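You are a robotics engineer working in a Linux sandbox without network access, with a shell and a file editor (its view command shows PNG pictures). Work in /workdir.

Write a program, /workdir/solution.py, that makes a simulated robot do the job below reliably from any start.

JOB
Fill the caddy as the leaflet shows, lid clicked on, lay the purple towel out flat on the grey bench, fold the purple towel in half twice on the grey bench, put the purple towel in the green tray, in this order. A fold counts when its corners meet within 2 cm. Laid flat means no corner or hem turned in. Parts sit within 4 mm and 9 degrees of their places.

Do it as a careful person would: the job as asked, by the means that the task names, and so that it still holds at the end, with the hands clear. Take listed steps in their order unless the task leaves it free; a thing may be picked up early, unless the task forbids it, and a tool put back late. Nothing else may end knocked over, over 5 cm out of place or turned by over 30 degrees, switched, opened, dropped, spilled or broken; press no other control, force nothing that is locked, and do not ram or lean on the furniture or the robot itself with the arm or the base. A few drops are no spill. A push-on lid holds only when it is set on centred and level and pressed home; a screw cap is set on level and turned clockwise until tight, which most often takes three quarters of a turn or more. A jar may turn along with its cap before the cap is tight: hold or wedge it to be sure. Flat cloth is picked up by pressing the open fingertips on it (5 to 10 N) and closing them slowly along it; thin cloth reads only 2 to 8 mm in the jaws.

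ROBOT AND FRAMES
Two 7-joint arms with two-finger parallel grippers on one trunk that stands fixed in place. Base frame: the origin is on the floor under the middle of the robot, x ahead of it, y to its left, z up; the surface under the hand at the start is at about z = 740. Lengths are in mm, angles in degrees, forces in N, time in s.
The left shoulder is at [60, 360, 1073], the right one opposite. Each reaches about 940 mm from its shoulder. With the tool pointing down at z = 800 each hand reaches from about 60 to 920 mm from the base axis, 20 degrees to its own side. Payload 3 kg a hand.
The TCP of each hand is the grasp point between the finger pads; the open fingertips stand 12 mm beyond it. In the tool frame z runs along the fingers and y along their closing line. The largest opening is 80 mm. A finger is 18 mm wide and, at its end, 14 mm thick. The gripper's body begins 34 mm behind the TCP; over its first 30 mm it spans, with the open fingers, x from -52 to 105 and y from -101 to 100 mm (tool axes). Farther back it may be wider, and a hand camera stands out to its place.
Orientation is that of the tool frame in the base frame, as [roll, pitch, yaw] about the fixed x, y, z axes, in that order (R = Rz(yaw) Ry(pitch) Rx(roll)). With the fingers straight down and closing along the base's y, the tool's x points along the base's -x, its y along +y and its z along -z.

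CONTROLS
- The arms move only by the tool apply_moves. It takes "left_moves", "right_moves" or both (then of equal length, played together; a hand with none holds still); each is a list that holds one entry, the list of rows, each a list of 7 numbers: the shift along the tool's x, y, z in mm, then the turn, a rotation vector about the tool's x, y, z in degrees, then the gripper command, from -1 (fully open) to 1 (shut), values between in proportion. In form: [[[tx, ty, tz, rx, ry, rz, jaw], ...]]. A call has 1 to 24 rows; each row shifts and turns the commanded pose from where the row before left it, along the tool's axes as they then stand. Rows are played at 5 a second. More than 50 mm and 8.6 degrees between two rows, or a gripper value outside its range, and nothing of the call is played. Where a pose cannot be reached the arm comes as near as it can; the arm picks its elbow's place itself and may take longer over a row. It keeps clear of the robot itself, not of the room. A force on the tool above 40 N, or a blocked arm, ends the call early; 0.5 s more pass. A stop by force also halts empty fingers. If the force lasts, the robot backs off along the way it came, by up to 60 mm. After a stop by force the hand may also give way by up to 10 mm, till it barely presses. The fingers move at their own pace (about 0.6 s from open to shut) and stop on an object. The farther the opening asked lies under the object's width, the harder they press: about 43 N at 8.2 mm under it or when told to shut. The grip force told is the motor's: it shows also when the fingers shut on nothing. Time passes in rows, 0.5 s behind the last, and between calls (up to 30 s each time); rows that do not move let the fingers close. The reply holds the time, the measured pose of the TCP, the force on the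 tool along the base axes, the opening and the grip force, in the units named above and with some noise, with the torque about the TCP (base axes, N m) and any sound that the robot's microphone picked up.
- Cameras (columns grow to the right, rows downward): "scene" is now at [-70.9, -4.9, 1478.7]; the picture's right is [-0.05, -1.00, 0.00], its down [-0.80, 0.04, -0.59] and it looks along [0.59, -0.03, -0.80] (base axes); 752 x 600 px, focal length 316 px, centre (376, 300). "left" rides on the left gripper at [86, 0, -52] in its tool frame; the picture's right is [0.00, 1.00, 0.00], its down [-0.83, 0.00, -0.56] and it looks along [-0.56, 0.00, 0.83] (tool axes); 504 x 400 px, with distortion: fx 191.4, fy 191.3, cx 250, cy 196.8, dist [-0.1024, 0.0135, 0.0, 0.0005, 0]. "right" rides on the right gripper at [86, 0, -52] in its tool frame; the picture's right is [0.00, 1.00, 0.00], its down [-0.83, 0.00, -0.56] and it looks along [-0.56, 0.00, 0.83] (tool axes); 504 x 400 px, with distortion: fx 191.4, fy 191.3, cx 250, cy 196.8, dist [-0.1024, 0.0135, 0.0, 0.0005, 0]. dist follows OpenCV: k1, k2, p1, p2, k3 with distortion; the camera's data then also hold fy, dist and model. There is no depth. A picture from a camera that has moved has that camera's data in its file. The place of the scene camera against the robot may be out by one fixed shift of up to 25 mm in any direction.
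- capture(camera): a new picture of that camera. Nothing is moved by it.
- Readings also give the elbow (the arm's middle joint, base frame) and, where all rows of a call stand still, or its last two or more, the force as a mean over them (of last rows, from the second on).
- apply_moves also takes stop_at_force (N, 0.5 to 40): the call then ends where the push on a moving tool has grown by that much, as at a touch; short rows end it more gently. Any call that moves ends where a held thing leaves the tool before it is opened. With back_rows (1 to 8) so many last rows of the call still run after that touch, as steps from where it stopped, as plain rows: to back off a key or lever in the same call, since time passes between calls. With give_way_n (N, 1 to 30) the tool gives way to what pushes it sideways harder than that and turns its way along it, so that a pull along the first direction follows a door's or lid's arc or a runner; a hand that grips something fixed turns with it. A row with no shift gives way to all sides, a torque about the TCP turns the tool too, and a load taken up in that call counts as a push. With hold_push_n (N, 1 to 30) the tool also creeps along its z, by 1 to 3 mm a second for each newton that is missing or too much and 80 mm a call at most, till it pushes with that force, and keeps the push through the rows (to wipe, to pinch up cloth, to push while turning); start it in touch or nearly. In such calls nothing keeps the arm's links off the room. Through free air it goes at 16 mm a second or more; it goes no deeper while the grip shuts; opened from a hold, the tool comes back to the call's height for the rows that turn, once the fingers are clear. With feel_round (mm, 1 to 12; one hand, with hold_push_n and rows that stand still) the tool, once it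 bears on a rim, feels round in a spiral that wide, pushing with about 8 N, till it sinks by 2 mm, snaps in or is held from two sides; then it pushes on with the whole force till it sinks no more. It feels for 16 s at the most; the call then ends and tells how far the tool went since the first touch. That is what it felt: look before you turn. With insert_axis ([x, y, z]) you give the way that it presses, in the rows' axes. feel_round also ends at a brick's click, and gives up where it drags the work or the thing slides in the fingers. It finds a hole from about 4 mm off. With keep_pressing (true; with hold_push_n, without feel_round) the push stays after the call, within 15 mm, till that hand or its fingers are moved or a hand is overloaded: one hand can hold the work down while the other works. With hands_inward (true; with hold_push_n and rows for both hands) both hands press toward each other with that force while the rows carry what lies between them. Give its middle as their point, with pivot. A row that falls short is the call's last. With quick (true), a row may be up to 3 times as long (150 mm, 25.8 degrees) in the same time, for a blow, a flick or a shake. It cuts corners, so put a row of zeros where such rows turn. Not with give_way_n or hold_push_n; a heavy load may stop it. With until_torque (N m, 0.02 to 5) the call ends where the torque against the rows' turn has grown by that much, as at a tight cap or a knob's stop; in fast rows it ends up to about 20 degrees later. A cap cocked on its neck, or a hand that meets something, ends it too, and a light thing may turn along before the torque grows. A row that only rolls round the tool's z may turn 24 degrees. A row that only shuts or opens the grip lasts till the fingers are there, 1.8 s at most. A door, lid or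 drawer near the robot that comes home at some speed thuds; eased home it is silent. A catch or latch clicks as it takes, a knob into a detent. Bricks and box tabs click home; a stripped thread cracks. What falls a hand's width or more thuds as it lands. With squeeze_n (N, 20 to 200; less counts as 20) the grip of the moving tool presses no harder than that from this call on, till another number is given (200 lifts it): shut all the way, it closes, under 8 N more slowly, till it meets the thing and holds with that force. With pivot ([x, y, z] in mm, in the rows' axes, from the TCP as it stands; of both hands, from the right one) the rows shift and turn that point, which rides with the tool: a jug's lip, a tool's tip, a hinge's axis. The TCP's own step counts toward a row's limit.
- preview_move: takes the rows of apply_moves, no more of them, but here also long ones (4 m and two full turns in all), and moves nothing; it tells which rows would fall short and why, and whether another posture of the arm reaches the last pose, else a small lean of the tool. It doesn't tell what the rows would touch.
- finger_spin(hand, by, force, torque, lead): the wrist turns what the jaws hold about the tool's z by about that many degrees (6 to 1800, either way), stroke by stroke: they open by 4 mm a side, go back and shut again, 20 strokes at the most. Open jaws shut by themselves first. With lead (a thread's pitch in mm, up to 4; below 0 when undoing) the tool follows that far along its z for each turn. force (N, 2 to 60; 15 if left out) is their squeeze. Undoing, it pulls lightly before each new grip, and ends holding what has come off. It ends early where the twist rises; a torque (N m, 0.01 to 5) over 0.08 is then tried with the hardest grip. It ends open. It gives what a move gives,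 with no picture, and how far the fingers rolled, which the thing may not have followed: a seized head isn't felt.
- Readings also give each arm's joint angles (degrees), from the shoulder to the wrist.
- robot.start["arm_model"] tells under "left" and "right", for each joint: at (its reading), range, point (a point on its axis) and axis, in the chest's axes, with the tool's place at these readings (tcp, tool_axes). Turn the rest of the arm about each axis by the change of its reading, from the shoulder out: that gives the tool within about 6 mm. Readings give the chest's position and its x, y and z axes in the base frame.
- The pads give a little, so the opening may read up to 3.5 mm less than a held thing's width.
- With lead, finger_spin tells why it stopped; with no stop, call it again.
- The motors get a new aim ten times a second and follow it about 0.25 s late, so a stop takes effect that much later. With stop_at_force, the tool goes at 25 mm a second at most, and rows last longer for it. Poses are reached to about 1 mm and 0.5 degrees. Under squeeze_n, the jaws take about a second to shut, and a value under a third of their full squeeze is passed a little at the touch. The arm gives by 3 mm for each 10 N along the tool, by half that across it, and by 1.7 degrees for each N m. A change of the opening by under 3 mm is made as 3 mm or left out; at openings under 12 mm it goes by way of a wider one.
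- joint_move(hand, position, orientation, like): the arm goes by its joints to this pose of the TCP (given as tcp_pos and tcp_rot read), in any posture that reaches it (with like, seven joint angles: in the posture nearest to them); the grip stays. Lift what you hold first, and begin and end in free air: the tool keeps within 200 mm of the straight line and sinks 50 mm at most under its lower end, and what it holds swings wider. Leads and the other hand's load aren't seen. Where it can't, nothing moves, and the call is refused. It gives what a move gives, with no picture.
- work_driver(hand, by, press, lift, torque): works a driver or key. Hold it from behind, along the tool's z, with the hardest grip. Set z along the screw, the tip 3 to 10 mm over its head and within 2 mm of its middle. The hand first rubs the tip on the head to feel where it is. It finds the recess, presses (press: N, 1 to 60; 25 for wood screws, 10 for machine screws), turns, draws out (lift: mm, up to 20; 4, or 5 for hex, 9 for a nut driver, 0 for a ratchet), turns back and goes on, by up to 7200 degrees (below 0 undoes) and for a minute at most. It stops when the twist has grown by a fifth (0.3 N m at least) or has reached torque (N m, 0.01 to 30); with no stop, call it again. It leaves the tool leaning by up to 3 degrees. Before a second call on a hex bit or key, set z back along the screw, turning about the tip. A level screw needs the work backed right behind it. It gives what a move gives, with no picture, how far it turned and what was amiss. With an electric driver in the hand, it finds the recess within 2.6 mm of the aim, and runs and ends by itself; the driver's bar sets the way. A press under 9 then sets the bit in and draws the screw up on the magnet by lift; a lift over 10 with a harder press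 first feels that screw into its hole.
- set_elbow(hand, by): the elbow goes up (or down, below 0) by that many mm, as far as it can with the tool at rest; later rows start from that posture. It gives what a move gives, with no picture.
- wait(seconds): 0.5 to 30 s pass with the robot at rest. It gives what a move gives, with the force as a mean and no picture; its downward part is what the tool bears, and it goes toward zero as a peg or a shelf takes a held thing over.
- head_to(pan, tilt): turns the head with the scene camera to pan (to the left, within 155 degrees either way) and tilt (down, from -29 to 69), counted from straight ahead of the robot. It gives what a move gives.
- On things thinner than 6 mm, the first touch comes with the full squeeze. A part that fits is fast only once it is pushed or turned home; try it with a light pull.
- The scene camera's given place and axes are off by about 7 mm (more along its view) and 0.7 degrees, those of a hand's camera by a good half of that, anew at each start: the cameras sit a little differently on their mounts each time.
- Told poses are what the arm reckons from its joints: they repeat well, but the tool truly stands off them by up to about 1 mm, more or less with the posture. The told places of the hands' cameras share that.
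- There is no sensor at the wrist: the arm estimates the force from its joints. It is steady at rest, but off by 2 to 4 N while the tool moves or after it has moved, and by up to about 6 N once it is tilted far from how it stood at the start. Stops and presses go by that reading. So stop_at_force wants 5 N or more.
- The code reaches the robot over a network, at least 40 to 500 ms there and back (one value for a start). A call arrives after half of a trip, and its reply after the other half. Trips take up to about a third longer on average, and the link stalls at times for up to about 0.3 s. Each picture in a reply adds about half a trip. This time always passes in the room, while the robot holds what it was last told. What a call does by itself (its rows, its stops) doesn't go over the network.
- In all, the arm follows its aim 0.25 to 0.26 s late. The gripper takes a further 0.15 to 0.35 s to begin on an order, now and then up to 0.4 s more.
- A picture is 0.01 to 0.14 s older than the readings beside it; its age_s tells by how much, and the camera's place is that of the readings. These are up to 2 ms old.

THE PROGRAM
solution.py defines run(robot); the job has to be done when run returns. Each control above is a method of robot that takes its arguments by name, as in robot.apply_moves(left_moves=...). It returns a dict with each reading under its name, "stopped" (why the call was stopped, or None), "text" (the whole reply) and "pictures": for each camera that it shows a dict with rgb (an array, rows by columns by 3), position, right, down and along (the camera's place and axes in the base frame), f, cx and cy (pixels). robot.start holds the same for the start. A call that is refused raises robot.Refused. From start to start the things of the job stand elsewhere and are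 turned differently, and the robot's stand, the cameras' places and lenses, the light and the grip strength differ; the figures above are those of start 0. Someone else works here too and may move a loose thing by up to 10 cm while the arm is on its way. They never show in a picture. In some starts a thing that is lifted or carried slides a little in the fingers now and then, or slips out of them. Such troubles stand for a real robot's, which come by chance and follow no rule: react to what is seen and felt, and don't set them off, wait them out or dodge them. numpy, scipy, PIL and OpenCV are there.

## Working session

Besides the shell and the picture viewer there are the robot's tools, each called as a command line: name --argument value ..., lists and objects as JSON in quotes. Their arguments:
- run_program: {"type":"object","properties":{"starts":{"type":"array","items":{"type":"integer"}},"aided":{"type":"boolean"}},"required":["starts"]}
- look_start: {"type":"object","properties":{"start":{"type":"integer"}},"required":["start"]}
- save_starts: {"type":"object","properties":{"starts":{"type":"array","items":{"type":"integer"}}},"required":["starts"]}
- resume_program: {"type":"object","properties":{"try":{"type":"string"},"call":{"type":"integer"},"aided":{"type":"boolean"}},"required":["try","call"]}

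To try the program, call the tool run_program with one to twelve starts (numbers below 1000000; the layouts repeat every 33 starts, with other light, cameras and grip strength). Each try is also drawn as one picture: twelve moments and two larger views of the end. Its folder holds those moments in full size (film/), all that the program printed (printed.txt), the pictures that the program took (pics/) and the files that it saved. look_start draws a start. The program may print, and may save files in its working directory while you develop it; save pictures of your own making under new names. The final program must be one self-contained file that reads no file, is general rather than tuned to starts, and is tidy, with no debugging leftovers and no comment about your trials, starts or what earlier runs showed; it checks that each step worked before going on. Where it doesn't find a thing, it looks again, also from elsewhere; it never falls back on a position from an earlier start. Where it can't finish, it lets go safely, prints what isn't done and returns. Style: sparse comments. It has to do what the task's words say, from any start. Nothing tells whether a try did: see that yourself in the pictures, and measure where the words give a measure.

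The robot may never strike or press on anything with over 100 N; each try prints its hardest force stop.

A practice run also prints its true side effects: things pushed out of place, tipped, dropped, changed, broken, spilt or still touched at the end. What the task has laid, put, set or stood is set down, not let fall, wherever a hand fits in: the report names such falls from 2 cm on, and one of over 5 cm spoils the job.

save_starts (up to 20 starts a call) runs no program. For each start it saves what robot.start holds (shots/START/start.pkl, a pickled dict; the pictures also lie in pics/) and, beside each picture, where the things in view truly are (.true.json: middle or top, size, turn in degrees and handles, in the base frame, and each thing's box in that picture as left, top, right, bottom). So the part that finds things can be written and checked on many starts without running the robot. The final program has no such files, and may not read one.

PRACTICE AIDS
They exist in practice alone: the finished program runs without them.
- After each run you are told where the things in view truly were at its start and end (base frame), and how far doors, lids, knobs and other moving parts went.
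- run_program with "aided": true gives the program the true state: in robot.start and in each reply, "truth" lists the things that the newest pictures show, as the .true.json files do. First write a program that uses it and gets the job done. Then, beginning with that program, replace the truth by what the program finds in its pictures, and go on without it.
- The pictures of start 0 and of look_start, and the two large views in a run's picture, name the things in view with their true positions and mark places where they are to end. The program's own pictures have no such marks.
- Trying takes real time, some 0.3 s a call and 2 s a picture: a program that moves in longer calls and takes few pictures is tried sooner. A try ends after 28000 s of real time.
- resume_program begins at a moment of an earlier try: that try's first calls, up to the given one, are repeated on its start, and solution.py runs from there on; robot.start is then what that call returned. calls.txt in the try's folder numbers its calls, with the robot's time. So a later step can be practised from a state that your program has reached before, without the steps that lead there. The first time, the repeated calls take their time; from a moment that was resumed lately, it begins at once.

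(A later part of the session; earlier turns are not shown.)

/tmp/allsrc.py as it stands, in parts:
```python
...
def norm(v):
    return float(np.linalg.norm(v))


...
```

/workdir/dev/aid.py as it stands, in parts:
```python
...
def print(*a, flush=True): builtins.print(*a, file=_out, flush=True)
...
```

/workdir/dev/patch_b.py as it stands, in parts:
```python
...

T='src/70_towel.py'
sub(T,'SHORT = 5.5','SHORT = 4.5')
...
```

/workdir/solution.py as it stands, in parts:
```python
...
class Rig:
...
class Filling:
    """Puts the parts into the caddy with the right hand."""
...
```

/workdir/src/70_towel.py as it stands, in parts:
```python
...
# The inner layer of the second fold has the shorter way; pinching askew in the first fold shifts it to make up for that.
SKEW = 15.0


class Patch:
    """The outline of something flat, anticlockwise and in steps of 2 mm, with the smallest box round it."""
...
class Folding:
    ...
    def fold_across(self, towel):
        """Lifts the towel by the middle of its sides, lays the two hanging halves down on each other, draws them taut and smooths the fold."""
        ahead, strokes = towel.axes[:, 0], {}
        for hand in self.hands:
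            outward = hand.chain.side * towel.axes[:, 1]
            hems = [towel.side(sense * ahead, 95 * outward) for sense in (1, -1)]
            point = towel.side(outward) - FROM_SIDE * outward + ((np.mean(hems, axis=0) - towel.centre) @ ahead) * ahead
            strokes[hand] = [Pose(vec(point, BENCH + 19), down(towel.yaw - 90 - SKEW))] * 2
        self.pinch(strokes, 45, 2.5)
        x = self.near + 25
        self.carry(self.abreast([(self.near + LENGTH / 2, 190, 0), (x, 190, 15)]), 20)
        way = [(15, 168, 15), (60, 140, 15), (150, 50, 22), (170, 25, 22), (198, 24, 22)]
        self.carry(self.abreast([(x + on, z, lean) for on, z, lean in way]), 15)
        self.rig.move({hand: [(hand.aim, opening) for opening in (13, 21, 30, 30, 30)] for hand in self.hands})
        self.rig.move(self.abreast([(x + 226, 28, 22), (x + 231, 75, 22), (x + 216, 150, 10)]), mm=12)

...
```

run_program --starts '[552,557,555,527,541,550,528,530,544,547]'

```text
start 552: the program ran to its end; ended at 557 s after 343 calls; force stops 0; side effects: none; picture: runs/100_start552/film.png
truly, at the start (base frame, mm): hand cream jar middle [453.0, -173.0, 765.0], turned -90.0 degrees; nail oil bottle middle [429.0, -259.0, 781.0], turned 20.0 degrees; sanding block middle [328.0, -480.0, 752.0], turned 10.0 degrees; nail file middle [316.0, -275.0, 805.0], turned -90.0 degrees; cuticle stick middle [316.0, -312.0, 805.0], turned -90.0 degrees; dotting pen middle [318.0, -352.0, 806.0], turned -90.0 degrees; dusting brush middle [406.0, -314.0, 787.0], turned 42.0 degrees; cream jar lid middle [335.0, -165.0, 754.0], turned 11.0 degrees; purple towel middle [444.0, 48.0, 754.0], its own corners [[460.0, 60.0, 743.0], [557.0, -28.0, 746.0], [390.0, -109.0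, 743.0], [326.0, 146.0, 743.0]], 48% lying open; grey bench top [648.0, 52.0, 740.0], turned -90.0 degrees; green tray top [428.0, 389.0, 744.0], turned -92.0 degrees; caddy leaflet middle [773.0, 101.0, 873.0], turned -87.0 degrees; wooden caddy middle [558.0, -253.0, 762.0], turned -90.0 degrees; caddy work board middle [453.0, -253.0, 755.0], turned -90.0 degrees; green tray middle [428.0, 389.0, 749.0], turned -92.0 degrees
truly, at the end (base frame, mm): hand cream jar middle [537.0, -181.0, 781.0], turned -107.0 degrees; nail oil bottle middle [539.0, -242.0, 797.0], turned -91.0 degrees; sanding block middle [539.0, -314.0, 776.0], turned 90.0 degrees; nail file middle [585.0, -175.0, 807.0], turned -90.0 degrees; cuticle stick middle [586.0, -225.0, 807.0], turned 135.0 degrees; dotting pen middle [585.0, -269.0, 808.0], turned -151.0 degrees; dusting brush middle [585.0, -325.0, 803.0], turned 73.0 degrees; cream jar lid middle [537.0, -181.0, 799.0], turned -34.0 degrees; purple towel middle [420.0, 388.0, 756.0], its own corners [[343.0, 340.0, 768.0], [341.0, 337.0, 747.0], [327.0, 329.0, 748.0], [332.0, 324.0, 763.0]], 27% lying open; grey bench top [648.0, 52.0, 740.0], turned -90.0 degrees; green tray top [428.0, 389.0, 744.0], turned -92.0 degrees; green tray middle [428.0, 389.0, 749.0], turned -92.0 degrees; caddy work board middle [453.0, -253.0, 755.0], turned -90.0 degrees; wooden caddy middle [558.0, -253.0, 762.0], turned -90.0 degrees; pink t-shirt middle [762.0, 485.0, 775.0], its own corners (two of the hem, then the upper outer ends) [[786.0, 425.0, 741.0], [739.0, 476.0, 741.0], [772.0, 593.0, 741.0], [801.0, 510.0, 741.0]], the middle of its top edge [784.0, 501.0, 817.0], 17% lying open
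Done.

start 557: the program ran to its end; ended at 937 s after 722 calls; force stops 4, the hardest at 44 N; side effects: none; picture: runs/100_start557/film.png
truly, at the start (base frame, mm): hand cream jar middle [467.0, -212.0, 765.0], turned 164.0 degrees; nail oil bottle middle [478.0, -355.0, 781.0], turned 103.0 degrees; sanding block middle [299.0, -250.0, 760.0], turned -40.0 degrees; nail file middle [316.0, -325.0, 805.0], turned -90.0 degrees; cuticle stick middle [317.0, -362.0, 805.0], turned -90.0 degrees; dotting pen middle [318.0, -402.0, 806.0], turned -90.0 degrees; dusting brush middle [420.0, -347.0, 787.0], turned 30.0 degrees; cream jar lid middle [388.0, -263.0, 754.0], turned -90.0 degrees; purple towel middle [444.0, -2.0, 754.0], its own corners [[460.0, 10.0, 743.0], [557.0, -78.0, 746.0], [390.0, -159.0, 743.0], [326.0, 96.0, 743.0]], 48% lying open; grey bench top [648.0, 2.0, 740.0], turned -90.0 degrees; green tray top [525.0, 277.0, 744.0], turned -92.0 degrees; caddy work board middle [453.0, -303.0, 755.0], turned -90.0 degrees; wooden caddy middle [558.0, -303.0, 762.0], turned -90.0 degrees; green tray middle [525.0, 277.0, 749.0], turned -92.0 degrees; caddy leaflet middle [820.0, -77.0, 873.0], turned -76.0 degrees
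truly, at the end (base frame, mm): hand cream jar middle [532.0, -255.0, 781.0], turned 171.0 degrees; nail oil bottle middle [536.0, -316.0, 797.0], turned -85.0 degrees; sanding block middle [543.0, -388.0, 776.0], turned -85.0 degrees; nail file middle [582.0, -245.0, 807.0], turned -85.0 degrees; cuticle stick middle [583.0, -292.0, 807.0], turned -24.0 degrees; dotting pen middle [586.0, -340.0, 808.0], turned 177.0 degrees; dusting brush middle [600.0, -443.0, 775.0], turned -68.0 degrees; cream jar lid middle [532.0, -255.0, 799.0], turned 30.0 degrees; purple towel middle [520.0, 282.0, 756.0], its own corners [[436.0, 239.0, 767.0], [440.0, 236.0, 747.0], [429.0, 225.0, 752.0], [427.0, 223.0, 762.0]], 28% lying open; grey bench top [648.0, 2.0, 740.0], turned -90.0 degrees; green tray top [525.0, 277.0, 744.0], turned -92.0 degrees; caddy work board middle [459.0, -308.0, 755.0], turned -90.0 degrees; wooden caddy middle [558.0, -326.0, 762.0], turned -85.0 degrees; green tray middle [525.0, 277.0, 749.0], turned -92.0 degrees; pink t-shirt middle [762.0, 436.0, 775.0], its own corners (two of the hem, then the upper outer ends) [[786.0, 376.0, 741.0], [739.0, 426.0, 741.0], [772.0, 543.0, 741.0], [800.0, 460.0, 741.0]], the middle of its top edge [783.0, 452.0, 817.0], 17% lying open
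Not done: filling the caddy: the brush is not to be seen

start 555: the program ran to its end; ended at 421 s after 284 calls; force stops 0; side effects: none; picture: runs/100_start555/film.png
truly, at the start (base frame, mm): hand cream jar middle [418.0, -259.0, 765.0], turned 179.0 degrees; nail oil bottle middle [453.0, -348.0, 781.0], turned -90.0 degrees; sanding block middle [323.0, -285.0, 760.0], turned -90.0 degrees; nail file middle [316.0, -375.0, 805.0], turned -90.0 degrees; cuticle stick middle [317.0, -412.0, 805.0], turned -90.0 degrees; dotting pen middle [318.0, -452.0, 806.0], turned -90.0 degrees; dusting brush middle [367.0, -401.0, 787.0], turned 69.0 degrees; cream jar lid middle [388.0, -313.0, 754.0], turned -90.0 degrees; purple towel middle [444.0, -52.0, 754.0], its own corners [[460.0, -40.0, 743.0], [557.0, -128.0, 746.0], [390.0, -209.0, 743.0], [326.0, 46.0, 743.0]], 48% lying open; grey bench top [648.0, -48.0, 740.0], turned -90.0 degrees; green tray top [430.0, 278.0, 744.0], turned -89.0 degrees; caddy work board middle [453.0, -353.0, 755.0], turned -90.0 degrees; wooden caddy middle [558.0, -353.0, 762.0], turned -90.0 degrees; caddy leaflet middle [783.0, -108.0, 873.0], turned -93.0 degrees
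truly, at the end (base frame, mm): hand cream jar middle [539.0, -281.0, 781.0], turned 137.0 degrees; nail oil bottle middle [538.0, -340.0, 797.0], turned -90.0 degrees; sanding block middle [537.0, -412.0, 776.0], turned -90.0 degrees; nail file middle [586.0, -276.0, 807.0], turned -90.0 degrees; cuticle stick middle [586.0, -320.0, 807.0], turned -154.0 degrees; dotting pen middle [587.0, -369.0, 808.0], turned -90.0 degrees; dusting brush middle [587.0, -424.0, 803.0], turned 97.0 degrees; cream jar lid middle [539.0, -281.0, 799.0], turned -166.0 degrees; purple towel middle [420.0, 279.0, 756.0], its own corners [[336.0, 224.0, 768.0], [345.0, 221.0, 747.0], [340.0, 211.0, 752.0], [337.0, 210.0, 761.0]], 28% lying open; grey bench top [648.0, -48.0, 740.0], turned -90.0 degrees; green tray top [430.0, 278.0, 744.0], turned -89.0 degrees; caddy work board middle [453.0, -353.0, 755.0], turned -90.0 degrees; wooden caddy middle [558.0, -353.0, 762.0], turned -90.0 degrees; green tray middle [430.0, 278.0, 749.0], turned -89.0 degrees; pink t-shirt middle [762.0, 386.0, 775.0], its own corners (two of the hem, then the upper outer ends) [[786.0, 326.0, 741.0], [739.0, 376.0, 741.0], [772.0, 493.0, 741.0], [800.0, 410.0, 741.0]], the middle of its top edge [783.0, 402.0, 817.0], 17% lying open
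Done.

start 527: the program ran to its end; ended at 572 s after 354 calls; force stops 0; side effects: none; picture: runs/100_start527/film.png
truly, at the start (base frame, mm): hand cream jar middle [453.0, -342.0, 765.0], turned -22.0 degrees; nail oil bottle middle [388.0, -456.0, 781.0], turned 19.0 degrees; sanding block middle [299.0, -366.0, 760.0], turned -42.0 degrees; nail file middle [316.0, -425.0, 805.0], turned -90.0 degrees; cuticle stick middle [317.0, -462.0, 805.0], turned -90.0 degrees; dotting pen middle [318.0, -502.0, 806.0], turned -90.0 degrees; dusting brush middle [467.0, -488.0, 787.0], turned -110.0 degrees; cream jar lid middle [388.0, -363.0, 754.0], turned -90.0 degrees; purple towel middle [444.0, -102.0, 754.0], its own corners [[460.0, -90.0, 743.0], [557.0, -178.0, 746.0], [390.0, -259.0, 743.0], [326.0, -4.0, 743.0]], 48% lying open; grey bench top [648.0, -98.0, 740.0], turned -90.0 degrees; green tray top [491.0, 198.0, 744.0], turned -78.0 degrees; caddy work board middle [453.0, -403.0, 755.0], turned -90.0 degrees; wooden caddy middle [558.0, -403.0, 762.0], turned -90.0 degrees; green tray middle [491.0, 198.0, 749.0], turned -78.0 degrees; caddy leaflet middle [820.0, -145.0, 873.0], turned -91.0 degrees
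truly, at the end (base frame, mm): hand cream jar middle [539.0, -330.0, 781.0], turned -24.0 degrees; nail oil bottle middle [538.0, -390.0, 797.0], turned -90.0 degrees; sanding block middle [538.0, -462.0, 776.0], turned 90.0 degrees; nail file middle [586.0, -325.0, 807.0], turned 90.0 degrees; cuticle stick middle [585.0, -371.0, 807.0], turned -150.0 degrees; dotting pen middle [585.0, -419.0, 808.0], turned 150.0 degrees; dusting brush middle [586.0, -475.0, 803.0], turned -79.0 degrees; cream jar lid middle [539.0, -330.0, 799.0], turned -43.0 degrees; purple towel middle [482.0, 199.0, 756.0], its own corners [[421.0, 108.0, 760.0], [417.0, 114.0, 753.0], [422.0, 122.0, 747.0], [419.0, 126.0, 767.0]], 27% lying open; grey bench top [648.0, -98.0, 740.0], turned -90.0 degrees; green tray top [491.0, 198.0, 744.0], turned -78.0 degrees; caddy work board middle [453.0, -403.0, 755.0], turned -90.0 degrees; wooden caddy middle [558.0, -403.0, 762.0], turned -90.0 degrees; green tray middle [491.0, 198.0, 749.0], turned -78.0 degrees; pink t-shirt middle [762.0, 336.0, 775.0], its own corners (two of the hem, then the upper outer ends) [[786.0, 276.0, 741.0], [739.0, 326.0, 741.0], [772.0, 443.0, 741.0], [800.0, 360.0, 741.0]], the middle of its top edge [783.0, 352.0, 817.0], 17% lying open
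Done.

start 541: the program ran to its end; ended at 567 s after 293 calls; force stops 0; side effects: none; picture: runs/100_start541/film.png
truly, at the start (base frame, mm): hand cream jar middle [453.0, -173.0, 765.0], turned -90.0 degrees; nail oil bottle middle [373.0, -287.0, 781.0], turned 59.0 degrees; sanding block middle [327.0, -433.0, 752.0], turned -169.0 degrees; nail file middle [316.0, -275.0, 805.0], turned -90.0 degrees; cuticle stick middle [317.0, -312.0, 805.0], turned -90.0 degrees; dotting pen middle [318.0, -352.0, 806.0], turned -90.0 degrees; dusting brush middle [400.0, -344.0, 787.0], turned 45.0 degrees; cream jar lid middle [373.0, -170.0, 754.0], turned -9.0 degrees; purple towel middle [444.0, 48.0, 754.0], its own corners [[460.0, 60.0, 743.0], [557.0, -28.0, 746.0], [390.0, -109.0, 743.0], [325.0, 146.0, 743.0]], 48% lying open; grey bench top [648.0, 52.0, 740.0], turned -90.0 degrees; green tray top [441.0, 337.0, 744.0], turned -73.0 degrees; caddy work board middle [453.0, -253.0, 755.0], turned -90.0 degrees; wooden caddy middle [558.0, -253.0, 762.0], turned -90.0 degrees; caddy leaflet middle [769.0, -17.0, 873.0], turned -84.0 degrees; green tray middle [441.0, 337.0, 749.0], turned -73.0 degrees; pink t-shirt middle [762.0, 486.0, 775.0], its own corners (two of the hem, then the upper outer ends) [[786.0, 426.0, 741.0], [739.0, 476.0, 741.0], [772.0, 593.0, 741.0], [800.0, 510.0, 741.0]], the middle of its top edge [783.0, 502.0, 817.0], 17% lying open
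truly, at the end (base frame, mm): hand cream jar middle [539.0, -181.0, 781.0], turned -89.0 degrees; nail oil bottle middle [538.0, -241.0, 797.0], turned -89.0 degrees; sanding block middle [538.0, -312.0, 776.0], turned 90.0 degrees; nail file middle [586.0, -175.0, 807.0], turned -90.0 degrees; cuticle stick middle [584.0, -224.0, 807.0], turned -16.0 degrees; dotting pen middle [586.0, -269.0, 808.0], turned -180.0 degrees; dusting brush middle [586.0, -325.0, 803.0], turned 105.0 degrees; cream jar lid middle [539.0, -181.0, 799.0], turned -24.0 degrees; purple towel middle [428.0, 343.0, 756.0], its own corners [[368.0, 271.0, 767.0], [368.0, 270.0, 747.0], [357.0, 258.0, 748.0], [363.0, 259.0, 763.0]], 27% lying open; grey bench top [648.0, 52.0, 740.0], turned -90.0 degrees; green tray top [441.0, 337.0, 744.0], turned -73.0 degrees; caddy work board middle [453.0, -253.0, 755.0], turned -90.0 degrees; green tray middle [441.0, 337.0, 749.0], turned -73.0 degrees; wooden caddy middle [558.0, -253.0, 762.0], turned -90.0 degrees; pink t-shirt middle [762.0, 486.0, 775.0], its own corners (two of the hem, then the upper outer ends) [[786.0, 426.0, 741.0], [739.0, 476.0, 741.0], [772.0, 593.0, 741.0], [800.0, 510.0, 741.0]], the middle of its top edge [783.0, 502.0, 817.0], 17% lying open
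Done.

start 550: the program ran to its end; ended at 555 s after 398 calls; force stops 0; side effects: none; picture: runs/100_start550/film.png
truly, at the start (base frame, mm): hand cream jar middle [472.0, -256.0, 765.0], turned 8.0 degrees; nail oil bottle middle [388.0, -365.0, 781.0], turned 92.0 degrees; sanding block middle [264.0, -420.0, 752.0], turned 88.0 degrees; nail file middle [316.0, -375.0, 805.0], turned -90.0 degrees; cuticle stick middle [317.0, -412.0, 805.0], turned -90.0 degrees; dotting pen middle [318.0, -452.0, 806.0], turned -90.0 degrees; dusting brush middle [444.0, -387.0, 787.0], turned -36.0 degrees; cream jar lid middle [388.0, -313.0, 754.0], turned -90.0 degrees; purple towel middle [444.0, -52.0, 754.0], its own corners [[460.0, -40.0, 743.0], [557.0, -128.0, 746.0], [390.0, -209.0, 743.0], [326.0, 46.0, 743.0]], 48% lying open; grey bench top [648.0, -48.0, 740.0], turned -90.0 degrees; green tray top [416.0, 258.0, 744.0], turned -88.0 degrees; caddy leaflet middle [747.0, 23.0, 873.0], turned -74.0 degrees; green tray middle [416.0, 258.0, 749.0], turned -88.0 degrees; caddy work board middle [453.0, -353.0, 755.0], turned -90.0 degrees; wooden caddy middle [558.0, -353.0, 762.0], turned -90.0 degrees
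truly, at the end (base frame, mm): hand cream jar middle [539.0, -281.0, 781.0], turned -5.0 degrees; nail oil bottle middle [539.0, -341.0, 797.0], turned -91.0 degrees; sanding block middle [539.0, -412.0, 776.0], turned -90.0 degrees; nail file middle [585.0, -275.0, 807.0], turned -90.0 degrees; cuticle stick middle [587.0, -321.0, 807.0], turned 180.0 degrees; dotting pen middle [586.0, -368.0, 808.0], turned -135.0 degrees; dusting brush middle [586.0, -426.0, 803.0], turned 9.0 degrees; cream jar lid middle [539.0, -281.0, 799.0], turned -163.0 degrees; purple towel middle [414.0, 256.0, 756.0], its own corners [[340.0, 197.0, 765.0], [339.0, 197.0, 747.0], [335.0, 185.0, 751.0], [332.0, 181.0, 758.0]], 28% lying open; grey bench top [648.0, -48.0, 740.0], turned -90.0 degrees; green tray top [416.0, 258.0, 744.0], turned -88.0 degrees; caddy work board middle [453.0, -353.0, 755.0], turned -90.0 degrees; wooden caddy middle [558.0, -353.0, 762.0], turned -90.0 degrees; green tray middle [416.0, 258.0, 749.0], turned -88.0 degrees; pink t-shirt middle [762.0, 386.0, 775.0], its own corners (two of the hem, then the upper outer ends) [[786.0, 326.0, 741.0], [739.0, 376.0, 741.0], [772.0, 493.0, 741.0], [800.0, 410.0, 741.0]], the middle of its top edge [783.0, 402.0, 817.0], 17% lying open
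Done.

start 528: the program ran to its end; ended at 490 s after 303 calls; force stops 0; side effects: none; picture: runs/100_start528/film.png
truly, at the start (base frame, mm): hand cream jar middle [453.0, -273.0, 765.0], turned -90.0 degrees; nail oil bottle middle [478.0, -388.0, 781.0], turned 14.0 degrees; sanding block middle [317.0, -133.0, 752.0], turned -132.0 degrees; nail file middle [316.0, -375.0, 805.0], turned -90.0 degrees; cuticle stick middle [316.0, -412.0, 805.0], turned -90.0 degrees; dotting pen middle [318.0, -452.0, 806.0], turned -90.0 degrees; dusting brush middle [450.0, -451.0, 787.0], turned -55.0 degrees; cream jar lid middle [395.0, -294.0, 754.0], turned -84.0 degrees; purple towel middle [444.0, -51.0, 754.0], its own corners [[460.0, -40.0, 743.0], [557.0, -128.0, 746.0], [391.0, -208.0, 750.0], [326.0, 45.0, 743.0]], 46% lying open; grey bench top [648.0, -48.0, 740.0], turned -90.0 degrees; green tray top [496.0, 298.0, 744.0], turned -81.0 degrees; wooden caddy middle [558.0, -353.0, 762.0], turned -90.0 degrees; caddy work board middle [453.0, -353.0, 755.0], turned -90.0 degrees; green tray middle [496.0, 298.0, 749.0], turned -81.0 degrees; caddy leaflet middle [783.0, -66.0, 873.0], turned -87.0 degrees
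truly, at the end (base frame, mm): hand cream jar middle [538.0, -281.0, 781.0], turned -72.0 degrees; nail oil bottle middle [538.0, -341.0, 797.0], turned -89.0 degrees; sanding block middle [537.0, -412.0, 776.0], turned -90.0 degrees; nail file middle [586.0, -275.0, 807.0], turned -90.0 degrees; cuticle stick middle [587.0, -320.0, 807.0], turned -179.0 degrees; dotting pen middle [585.0, -369.0, 808.0], turned 150.0 degrees; dusting brush middle [587.0, -425.0, 803.0], turned -25.0 degrees; cream jar lid middle [538.0, -281.0, 799.0], turned -83.0 degrees; purple towel middle [486.0, 301.0, 756.0], its own corners [[412.0, 246.0, 766.0], [415.0, 239.0, 747.0], [402.0, 231.0, 748.0], [406.0, 227.0, 763.0]], 27% lying open; grey bench top [648.0, -48.0, 740.0], turned -90.0 degrees; green tray top [496.0, 298.0, 744.0], turned -81.0 degrees; caddy work board middle [453.0, -353.0, 755.0], turned -90.0 degrees; wooden caddy middle [558.0, -353.0, 762.0], turned -90.0 degrees; green tray middle [496.0, 298.0, 749.0], turned -81.0 degrees; pink t-shirt middle [762.0, 385.0, 775.0], its own corners (two of the hem, then the upper outer ends) [[786.0, 325.0, 741.0], [739.0, 376.0, 741.0], [772.0, 493.0, 741.0], [801.0, 410.0, 741.0]], the middle of its top edge [784.0, 401.0, 817.0], 17% lying open
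Done.

start 530: the program ran to its end; ended at 474 s after 304 calls; force stops 0; side effects: none; picture: runs/100_start530/film.png
truly, at the start (base frame, mm): hand cream jar middle [453.0, -173.0, 765.0], turned -90.0 degrees; nail oil bottle middle [467.0, -333.0, 781.0], turned 31.0 degrees; sanding block middle [312.0, -219.0, 760.0], turned -17.0 degrees; nail file middle [316.0, -275.0, 805.0], turned -90.0 degrees; cuticle stick middle [316.0, -312.0, 805.0], turned -90.0 degrees; dotting pen middle [318.0, -352.0, 806.0], turned -90.0 degrees; dusting brush middle [399.0, -278.0, 787.0], turned -48.0 degrees; cream jar lid middle [388.0, -213.0, 754.0], turned -90.0 degrees; purple towel middle [444.0, 48.0, 754.0], its own corners [[460.0, 60.0, 743.0], [557.0, -28.0, 746.0], [390.0, -109.0, 743.0], [326.0, 146.0, 743.0]], 48% lying open; grey bench top [648.0, 52.0, 740.0], turned -90.0 degrees; green tray top [485.0, 397.0, 744.0], turned -112.0 degrees; wooden caddy middle [558.0, -253.0, 762.0], turned -90.0 degrees; caddy work board middle [453.0, -253.0, 755.0], turned -90.0 degrees; caddy leaflet middle [792.0, 25.0, 873.0], turned -79.0 degrees; green tray middle [485.0, 397.0, 749.0], turned -112.0 degrees; laundry bin middle [800.0, -342.0, 770.0], turned -89.0 degrees
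truly, at the end (base frame, mm): hand cream jar middle [539.0, -179.0, 781.0], turned -90.0 degrees; nail oil bottle middle [538.0, -240.0, 797.0], turned -91.0 degrees; sanding block middle [539.0, -312.0, 776.0], turned -90.0 degrees; nail file middle [587.0, -175.0, 807.0], turned -90.0 degrees; cuticle stick middle [587.0, -224.0, 807.0], turned -16.0 degrees; dotting pen middle [586.0, -268.0, 808.0], turned 165.0 degrees; dusting brush middle [586.0, -325.0, 803.0], turned -17.0 degrees; cream jar lid middle [539.0, -179.0, 799.0], turned -94.0 degrees; purple towel middle [486.0, 399.0, 756.0], its own corners [[393.0, 386.0, 767.0], [394.0, 377.0, 747.0], [380.0, 377.0, 750.0], [380.0, 370.0, 763.0]], 28% lying open; grey bench top [648.0, 52.0, 740.0], turned -90.0 degrees; green tray top [485.0, 397.0, 744.0], turned -112.0 degrees; green tray middle [485.0, 397.0, 749.0], turned -112.0 degrees; caddy work board middle [453.0, -253.0, 755.0], turned -90.0 degrees; wooden caddy middle [559.0, -252.0, 762.0], turned -90.0 degrees; pink t-shirt middle [762.0, 485.0, 775.0], its own corners (two of the hem, then the upper outer ends) [[786.0, 425.0, 741.0], [739.0, 476.0, 741.0], [772.0, 593.0, 741.0], [801.0, 510.0, 741.0]], the middle of its top edge [784.0, 501.0, 817.0], 17% lying open
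Done.

start 544: the program ran to its end; ended at 475 s after 316 calls; force stops 0; side effects: none; picture: runs/100_start544/film.png
truly, at the start (base frame, mm): hand cream jar middle [453.0, -173.0, 765.0], turned -90.0 degrees; nail oil bottle middle [464.0, -225.0, 781.0], turned 93.0 degrees; sanding block middle [304.0, -177.0, 760.0], turned -81.0 degrees; nail file middle [316.0, -275.0, 805.0], turned -90.0 degrees; cuticle stick middle [317.0, -312.0, 805.0], turned -90.0 degrees; dotting pen middle [318.0, -352.0, 806.0], turned -90.0 degrees; dusting brush middle [394.0, -278.0, 787.0], turned -144.0 degrees; cream jar lid middle [388.0, -213.0, 754.0], turned -90.0 degrees; purple towel middle [444.0, 48.0, 754.0], its own corners [[460.0, 60.0, 743.0], [557.0, -28.0, 746.0], [390.0, -109.0, 743.0], [325.0, 146.0, 743.0]], 48% lying open; grey bench top [648.0, 52.0, 740.0], turned -90.0 degrees; green tray top [457.0, 389.0, 744.0], turned -75.0 degrees; wooden caddy middle [558.0, -253.0, 762.0], turned -90.0 degrees; caddy leaflet middle [800.0, 59.0, 873.0], turned -109.0 degrees; caddy work board middle [453.0, -253.0, 755.0], turned -90.0 degrees; laundry bin middle [848.0, -368.0, 770.0], turned -115.0 degrees; green tray middle [457.0, 389.0, 749.0], turned -75.0 degrees
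truly, at the end (base frame, mm): hand cream jar middle [539.0, -181.0, 781.0], turned -149.0 degrees; nail oil bottle middle [537.0, -242.0, 797.0], turned -90.0 degrees; sanding block middle [539.0, -314.0, 776.0], turned -90.0 degrees; nail file middle [584.0, -174.0, 807.0], turned -90.0 degrees; cuticle stick middle [587.0, -220.0, 807.0], turned -180.0 degrees; dotting pen middle [586.0, -268.0, 808.0], turned -105.0 degrees; dusting brush middle [586.0, -325.0, 803.0], turned -113.0 degrees; cream jar lid middle [539.0, -181.0, 799.0], turned 163.0 degrees; purple towel middle [449.0, 395.0, 756.0], its own corners [[387.0, 327.0, 767.0], [389.0, 323.0, 747.0], [378.0, 310.0, 749.0], [384.0, 308.0, 763.0]], 28% lying open; grey bench top [648.0, 52.0, 740.0], turned -90.0 degrees; green tray top [457.0, 389.0, 744.0], turned -75.0 degrees; green tray middle [457.0, 389.0, 749.0], turned -75.0 degrees; caddy work board middle [453.0, -253.0, 755.0], turned -90.0 degrees; wooden caddy middle [558.0, -253.0, 762.0], turned -90.0 degrees; pink t-shirt middle [762.0, 486.0, 775.0], its own corners (two of the hem, then the upper outer ends) [[786.0, 426.0, 741.0], [739.0, 476.0, 741.0], [772.0, 593.0, 741.0], [800.0, 510.0, 741.0]], the middle of its top edge [783.0, 502.0, 817.0], 17% lying open
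Done.

start 547: the program ran to its end; ended at 622 s after 369 calls; force stops 0; side effects: none; picture: runs/100_start547/film.png
truly, at the start (base frame, mm): hand cream jar middle [458.0, -311.0, 765.0], turned -134.0 degrees; nail oil bottle middle [377.0, -381.0, 781.0], turned 129.0 degrees; sanding block middle [263.0, -274.0, 752.0], turned 101.0 degrees; nail file middle [316.0, -375.0, 805.0], turned -90.0 degrees; cuticle stick middle [317.0, -412.0, 805.0], turned -90.0 degrees; dotting pen middle [318.0, -452.0, 806.0], turned -90.0 degrees; dusting brush middle [460.0, -436.0, 787.0], turned 50.0 degrees; cream jar lid middle [389.0, -284.0, 754.0], turned 151.0 degrees; purple towel middle [444.0, -52.0, 754.0], its own corners [[460.0, -40.0, 743.0], [557.0, -128.0, 746.0], [390.0, -209.0, 743.0], [326.0, 46.0, 743.0]], 48% lying open; grey bench top [648.0, -48.0, 740.0], turned -90.0 degrees; green tray top [470.0, 255.0, 744.0], turned -112.0 degrees; caddy work board middle [453.0, -353.0, 755.0], turned -90.0 degrees; wooden caddy middle [558.0, -353.0, 762.0], turned -90.0 degrees; green tray middle [470.0, 255.0, 749.0], turned -112.0 degrees; caddy leaflet middle [809.0, -100.0, 873.0], turned -87.0 degrees
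truly, at the end (base frame, mm): hand cream jar middle [539.0, -281.0, 781.0], turned -87.0 degrees; nail oil bottle middle [539.0, -340.0, 797.0], turned -90.0 degrees; sanding block middle [538.0, -413.0, 776.0], turned 90.0 degrees; nail file middle [586.0, -276.0, 807.0], turned -91.0 degrees; cuticle stick middle [586.0, -321.0, 807.0], turned -151.0 degrees; dotting pen middle [586.0, -369.0, 808.0], turned 150.0 degrees; dusting brush middle [586.0, -426.0, 803.0], turned 80.0 degrees; cream jar lid middle [539.0, -281.0, 799.0], turned -150.0 degrees; purple towel middle [470.0, 261.0, 757.0], its own corners [[388.0, 217.0, 769.0], [383.0, 233.0, 747.0], [366.0, 221.0, 747.0], [371.0, 219.0, 763.0]], 28% lying open; grey bench top [648.0, -48.0, 740.0], turned -90.0 degrees; green tray top [470.0, 255.0, 744.0], turned -112.0 degrees; caddy work board middle [453.0, -353.0, 755.0], turned -90.0 degrees; wooden caddy middle [558.0, -353.0, 762.0], turned -90.0 degrees; green tray middle [470.0, 255.0, 749.0], turned -112.0 degrees; pink t-shirt middle [762.0, 386.0, 775.0], its own corners (two of the hem, then the upper outer ends) [[786.0, 326.0, 741.0], [739.0, 376.0, 741.0], [772.0, 493.0, 741.0], [800.0, 410.0, 741.0]], the middle of its top edge [783.0, 402.0, 817.0], 17% lying open
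Done.
```

```bash
cd /workdir; cat > /tmp/c.txt <<'E'
552 [[343.0, 340.0, 768.0], [341.0, 337.0, 747.0], [327.0, 329.0, 748.0], [332.0, 324.0, 763.0]]
557 [[436.0, 239.0, 767.0], [440.0, 236.0, 747.0], [429.0, 225.0, 752.0], [427.0, 223.0, 762.0]]
555 [[336.0, 224.0, 768.0], [345.0, 221.0, 747.0], [340.0, 211.0, 752.0], [337.0, 210.0, 761.0]]
527 [[421.0, 108.0, 760.0], [417.0, 114.0, 753.0], [422.0, 122.0, 747.0], [419.0, 126.0, 767.0]]
541 [[368.0, 271.0, 767.0], [368.0, 270.0, 747.0], [357.0, 258.0, 748.0], [363.0, 259.0, 763.0]]
550 [[340.0, 197.0, 765.0], [339.0, 197.0, 747.0], [335.0, 185.0, 751.0], [332.0, 181.0, 758.0]]
528 [[412.0, 246.0, 766.0], [415.0, 239.0, 747.0], [402.0, 231.0, 748.0], [406.0, 227.0, 763.0]]
530 [[393.0, 386.0, 767.0], [394.0, 377.0, 747.0], [380.0, 377.0, 750.0], [380.0, 370.0, 763.0]]
544 [[387.0, 327.0, 767.0], [389.0, 323.0, 747.0], [378.0, 310.0, 749.0], [384.0, 308.0, 763.0]]
547 [[388.0, 217.0, 769.0], [383.0, 233.0, 747.0], [366.0, 221.0, 747.0], [371.0, 219.0, 763.0]]
E
cat dev/fin.py; python3 dev/fin.py < /tmp/c.txt; python3 - <<'E'
import numpy as np, itertools
for l in open('/tmp/c.txt'):
    s,c=l.split(' ',1); c=np.array(eval(c))
    print(s,{f'{i}{j}':(round(float(np.linalg.norm((c[i]-c[j])[:2])),1),round(float(np.linalg.norm(c[i]-c[j])))) for i,j in itertools.combinations(range(4),2)})
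E
ls -l --time-style=+%H:%M runs/100*/printed.txt | awk '{print $6,$7}'; awk '{printf "%s:%s%s ", $1,$2,substr($4,1,1)}' runs/100_start557/calls.txt | cut -c1-3600; ls runs/100_start557/pics | wc -l; ls runs/100_start557/film
```

```text
"""fin.py: judge pasted end lines"""
import numpy as np, itertools, sys, json
for line in sys.stdin:
    if not line.strip(): continue
    s, c = line.split(None, 1); c = np.array(json.loads(c), float)
    d = {(i, j): np.linalg.norm(c[i, :2] - c[j, :2]) for i, j in itertools.combinations(range(4), 2)}
    print(s, 'max %.1f' % max(d.values()), ' '.join('%d%d:%.0f' % (*k, v) for k, v in d.items()), 'dz %.0f' % np.ptp(c[:, 2]))
552 max 19.4 01:4 02:19 03:19 12:16 13:16 23:7 dz 21
557 max 18.4 01:5 02:16 03:18 12:16 13:18 23:3 dz 20
555 max 14.0 01:9 02:14 03:14 12:11 13:14 23:3 dz 21
527 max 18.1 01:7 02:14 03:18 12:9 13:12 23:5 dz 20
541 max 17.0 01:1 02:17 03:13 12:16 13:12 23:6 dz 20
550 max 17.9 01:1 02:13 03:18 12:13 13:17 23:5 dz 18
528 max 19.9 01:8 02:18 03:20 12:15 13:15 23:6 dz 19
530 max 20.6 01:9 02:16 03:21 12:14 13:16 23:7 dz 20
544 max 19.2 01:4 02:19 03:19 12:17 13:16 23:6 dz 20
547 max 22.4 01:17 02:22 03:17 12:21 13:18 23:5 dz 22
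552 {'01': (3.6, 21), '02': (19.4, 28), '03': (19.4, 20), '12': (16.1, 16), '13': (15.8, 22), '23': (7.1, 17)}
557 {'01': (5.0, 21), '02': (15.7, 22), '03': (18.4, 19), '12': (15.6, 16), '13': (18.4, 24), '23': (2.8, 10)}
555 {'01': (9.5, 23), '02': (13.6, 21), '03': (14.0, 16), '12': (11.2, 12), '13': (13.6, 20), '23': (3.2, 10)}
527 {'01': (7.2, 10), '02': (14.0, 19), '03': (18.1, 19), '12': (9.4, 11), '13': (12.2, 19), '23': (5.0, 21)}
541 {'01': (1.0, 20), '02': (17.0, 26), '03': (13.0, 14), '12': (16.3, 16), '13': (12.1, 20), '23': (6.1, 16)}
550 {'01': (1.0, 18), '02': (13.0, 19), '03': (17.9, 19), '12': (12.6, 13), '13': (17.5, 21), '23': (5.0, 9)}
528 {'01': (7.6, 20), '02': (18.0, 25), '03': (19.9, 20), '12': (15.3, 15), '13': (15.0, 22), '23': (5.7, 16)}
530 {'01': (9.1, 22), '02': (15.8, 23), '03': (20.6, 21), '12': (14.0, 14), '13': (15.7, 22), '23': (7.0, 15)}
544 {'01': (4.5, 20), '02': (19.2, 26), '03': (19.2, 20), '12': (17.0, 17), '13': (15.8, 22), '23': (6.3, 15)}
547 {'01': (16.8, 28), '02': (22.4, 31), '03': (17.1, 18), '12': (20.8, 21), '13': (18.4, 24), '23': (5.4, 17)}
18:18 runs/100_start527/printed.txt
18:14 runs/100_start528/printed.txt
18:14 runs/100_start530/printed.txt
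18:16 runs/100_start541/printed.txt
18:14 runs/100_start544/printed.txt
18:18 runs/100_start547/printed.txt
18:16 runs/100_start550/printed.txt
18:15 runs/100_start552/printed.txt
18:12 runs/100_start555/printed.txt
18:30 runs/100_start557/printed.txt
1:2.2a 2:3.3a 3:4.4a 4:4.6c 5:6.1a 6:6.3c 7:9.9a 8:10.1c 9:12.7a 10:12.9c 11:15.9a 12:16.1c 13:19.0a 14:19.2c 15:21.8a 16:22.0c 17:24.1a 18:24.3c 19:26.2a 20:27.4a 21:27.6c 22:28.8a 23:29.7a 24:30.6a 25:32.5a 26:34.5a 27:35.6a 28:37.3a 29:37.5c 30:38.6a 31:41.0a 32:41.8a 33:42.7a 34:45.0a 35:45.9a 36:46.8a 37:47.6a 38:48.5a 39:49.4a 40:52.3a 41:54.2a 42:55.3a 43:57.1a 44:57.3c 45:59.2a 46:59.4c 47:61.4a 48:61.6c 49:63.5a 50:63.7c 51:65.5a 52:66.7a 53:68.7j 54:70.8j 55:71.9a 56:72.0c 57:73.9a 58:75.9a 59:76.9a 60:78.3a 61:80.7j 62:83.0j 63:83.8a 64:84.0c 65:85.1a 66:87.8a 67:90.8a 68:92.5a 69:93.6a 70:95.5a 71:95.6c 72:97.4a 73:97.5c 74:99.5a 75:99.7c 76:101.5a 77:101.7c 78:103.6a 79:105.8a 80:106.0c 81:107.1a 82:108.0a 83:108.9a 84:110.5a 85:111.4a 86:112.3a 87:113.8a 88:114.9a 89:118.4a 90:118.6c 91:119.6a 92:120.5a 93:121.4a 94:123.5a 95:124.3a 96:125.2a 97:128.3a 98:130.2a 99:131.2a 100:132.5a 101:132.7c 102:134.2a 103:134.4c 104:136.3a 105:136.5c 106:138.4a 107:138.6c 108:140.0a 109:142.3j 110:144.7j 111:145.6a 112:145.8c 113:147.6a 114:150.0j 115:152.3j 116:152.5c 117:154.8a 118:156.2a 119:157.3a 120:162.6a 121:162.8c 122:163.9a 123:165.2a 124:166.1a 125:167.0a 126:167.9a 127:168.8a 128:170.4a 129:171.3a 130:172.3a 131:173.2a 132:174.1a 133:175.4a 134:176.3a 135:177.2a 136:178.1a 137:179.3a 138:180.2a 139:181.1a 140:181.9a 141:182.8a 142:184.3a 143:185.2a 144:186.2a 145:187.7a 146:188.6a 147:189.5a 148:190.4a 149:191.3a 150:192.8a 151:193.7a 152:195.0a 153:195.2c 154:196.3a 155:197.6a 156:198.5a 157:199.4a 158:200.6a 159:201.5a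 160:202.4a 161:203.3a 162:204.6a 163:205.5a 164:206.4a 165:207.3a 166:208.5a 167:209.4a 168:210.2a 169:211.1a 170:212.6a 171:213.4a 172:214.3a 173:215.2a 174:216.4a 175:217.3a 176:218.2a 177:219.1a 178:219.9a 179:221.3a 180:222.1a 181:223.0a 182:223.9a 183:224.8a 184:225.7a 185:226.6a 186:227.8a 187:228.7a 188:229.6a 189:230.4a 190:231.3a 191:232.8a 192:233.6a 193:234.5a 194:235.4a 195:236.7a 196:237.6a 197:238.5a 198:239.3a 199:240.6a 200:241.4a 201:242.3a 202:243.3a 203:244.1a 204:245.0a 205:246.6a 206:247.5a 207:248.8a 208:248.9c 209:250.1a 210:250.9a 211:252.5a 212:253.4a 213:254.3a 214:255.8a 215:256.7a 216:257.5a 217:258.4a 218:259.6a 219:260.5a 220:261.4a 221:262.3a 222:263.2a 223:264.1a 224:265.0a 225:266.4a 226:267.3a 227:268.2a 228:269.1a 229:269.9a 230:271.3a 231:272.1a 232:273.0a 233:274.4a 234:275.3a 235:276.1a 236:277.0a 237:278.2a 238:279.1a 239:280.0a 240:280.9a 241:281.8a 242:283.2a 243:284.1a 244:285.1a 245:286.0a 246:287.4a 247:288.3a 248:289.2a 249:290.1a 250:291.0a 251:292.5a 252:293.4a 253:294.3a 254:295.1a 255:296.0a 256:297.2a 257:298.1a 258:299.0a 259:299.8a 260:300.7a 261:302.2a 262:303.0a 263:303.9a 264:304.8a 265:305.7a 266:307.2a 267:308.0a 268:308.9a 269:309.8a 270:310.7a 271:312.1a 272:313.0a 273:313.9a 274:314.8a 275:315.9a 276:316.8a 277:317.7a 278:318.5a 279:319.4a 280:320.3a 281:321.8a 282:322.6a 283:323.5a 284:324.4a 285:325.2a 286:326.1a 287:327.5a 288:328.4a 289:329.2a 290:330.1a 291:331.0a 292:332.2a 293:333.0a 294:338.8a 295:339.8a 296:340.9a 297:343.1a 298:344.5a 299:346.4a 300:347.5a 301:348.5a 302:348.7c 303:350.4a 304:350.6c 305:352.0a 306:352.1c 307:354.3a 308:354.5c 309:356.0a 310:356.1c 311:357.8a 312:357.9c 313:359.5a 314:361.3a 315:361.5c 316:363.7a 317:365.1a 318:366.2a 319:369.0a 320:370.1a 321:372.0a 322:373.0a 323:375.1a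 324:375.2c 325:376.7a 326:376.9c 327:378.9a 328:379.1c 329:380.3a 330:380.5c 331:382.1a 332:382.3c 333:384.0a 334:384.2c 335:385.8a 336:385.9c 337:387.6a 338:387.7c 339:388.9a 340:389.1c 341:392.3a 342:395.2a 343:395.4c 344:396.4a 345:39
316
00_0s.png
01_36s.png
02_71s.png
03_111s.png
04_156s.png
05_216s.png
06_332s.png
07_455s.png
08_591s.png
09_696s.png
10_816s.png
11_937s.png
```

View /workdir/runs/100_start557/film.png

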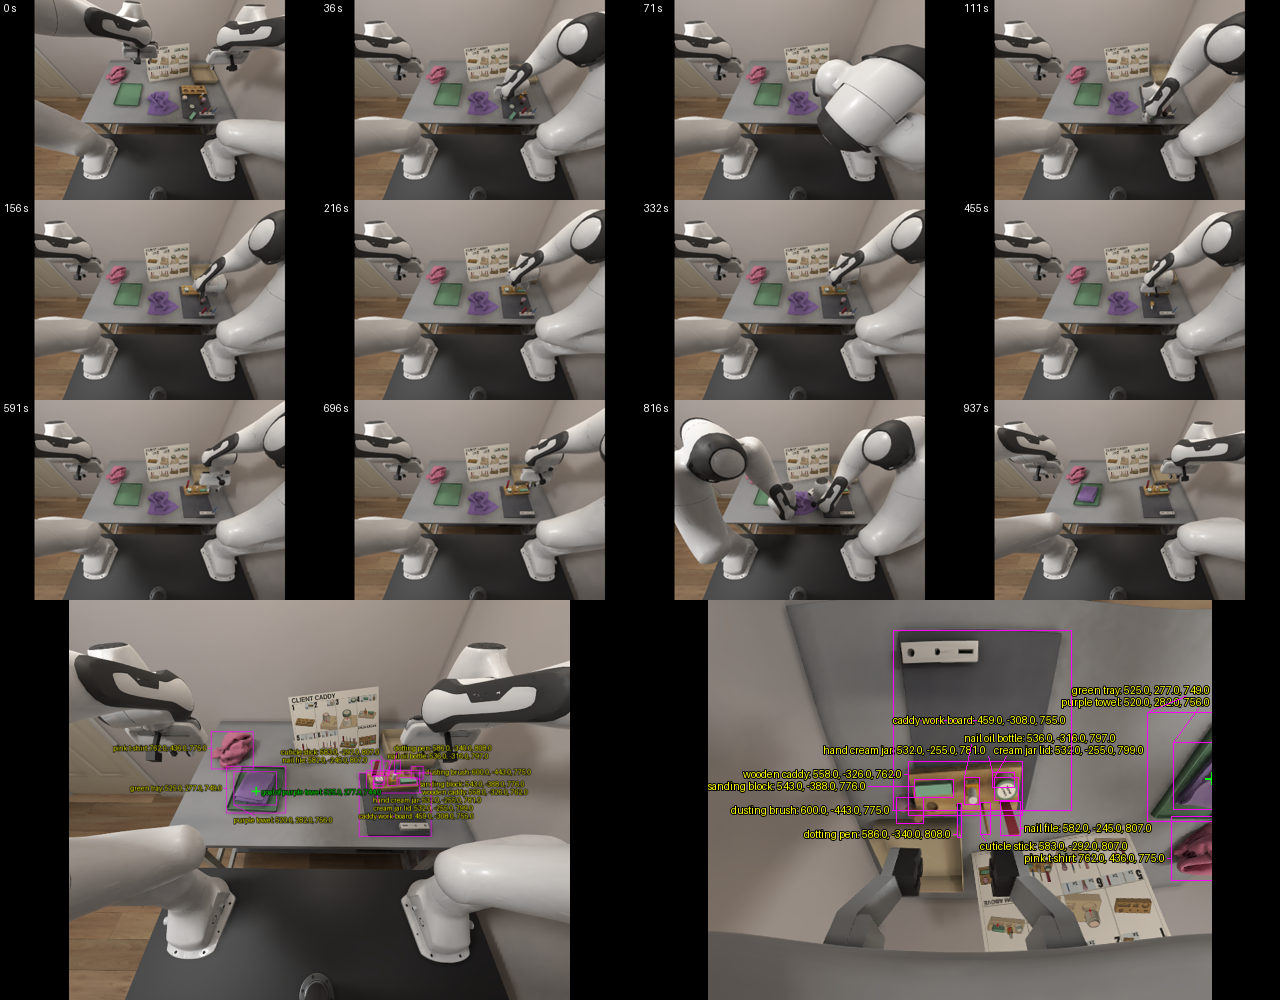

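```bash
cd /workdir; cp solution.py bak/solution_1756.py; python3 - <<'E'
p='src/70_towel.py'; s=open(p).read()
for a,b in (("((np.mean(hems, axis=0) - towel.centre) @ ahead) * ahead","((np.mean(hems, axis=0) - towel.centre) @ ahead - SHORTER) * ahead"),
("SKEW = 15.0\n","SKEW = 15.0\n# The near half comes to lie on top and creeps out, so it is taken a little shorter.\nSHORTER = 3.5\n")):
    assert s.count(a)==1; s=s.replace(a,b)
open(p,'w').write(s)
E
cat src/*.py > solution.py; cat >> solution.py <<'E'

Filling.run = Filling.survey
_call = Rig.call
def _capped(self, control, **kw):
    if self.state["t"] > 235: raise TimeoutError
    return _call(self, control, **kw)
Rig.call = _capped
_run = run
def run(robot):
    try: _run(robot)
    except TimeoutError: print("capped")
E
python3 -m py_compile solution.py
```

```text
(no output)
```

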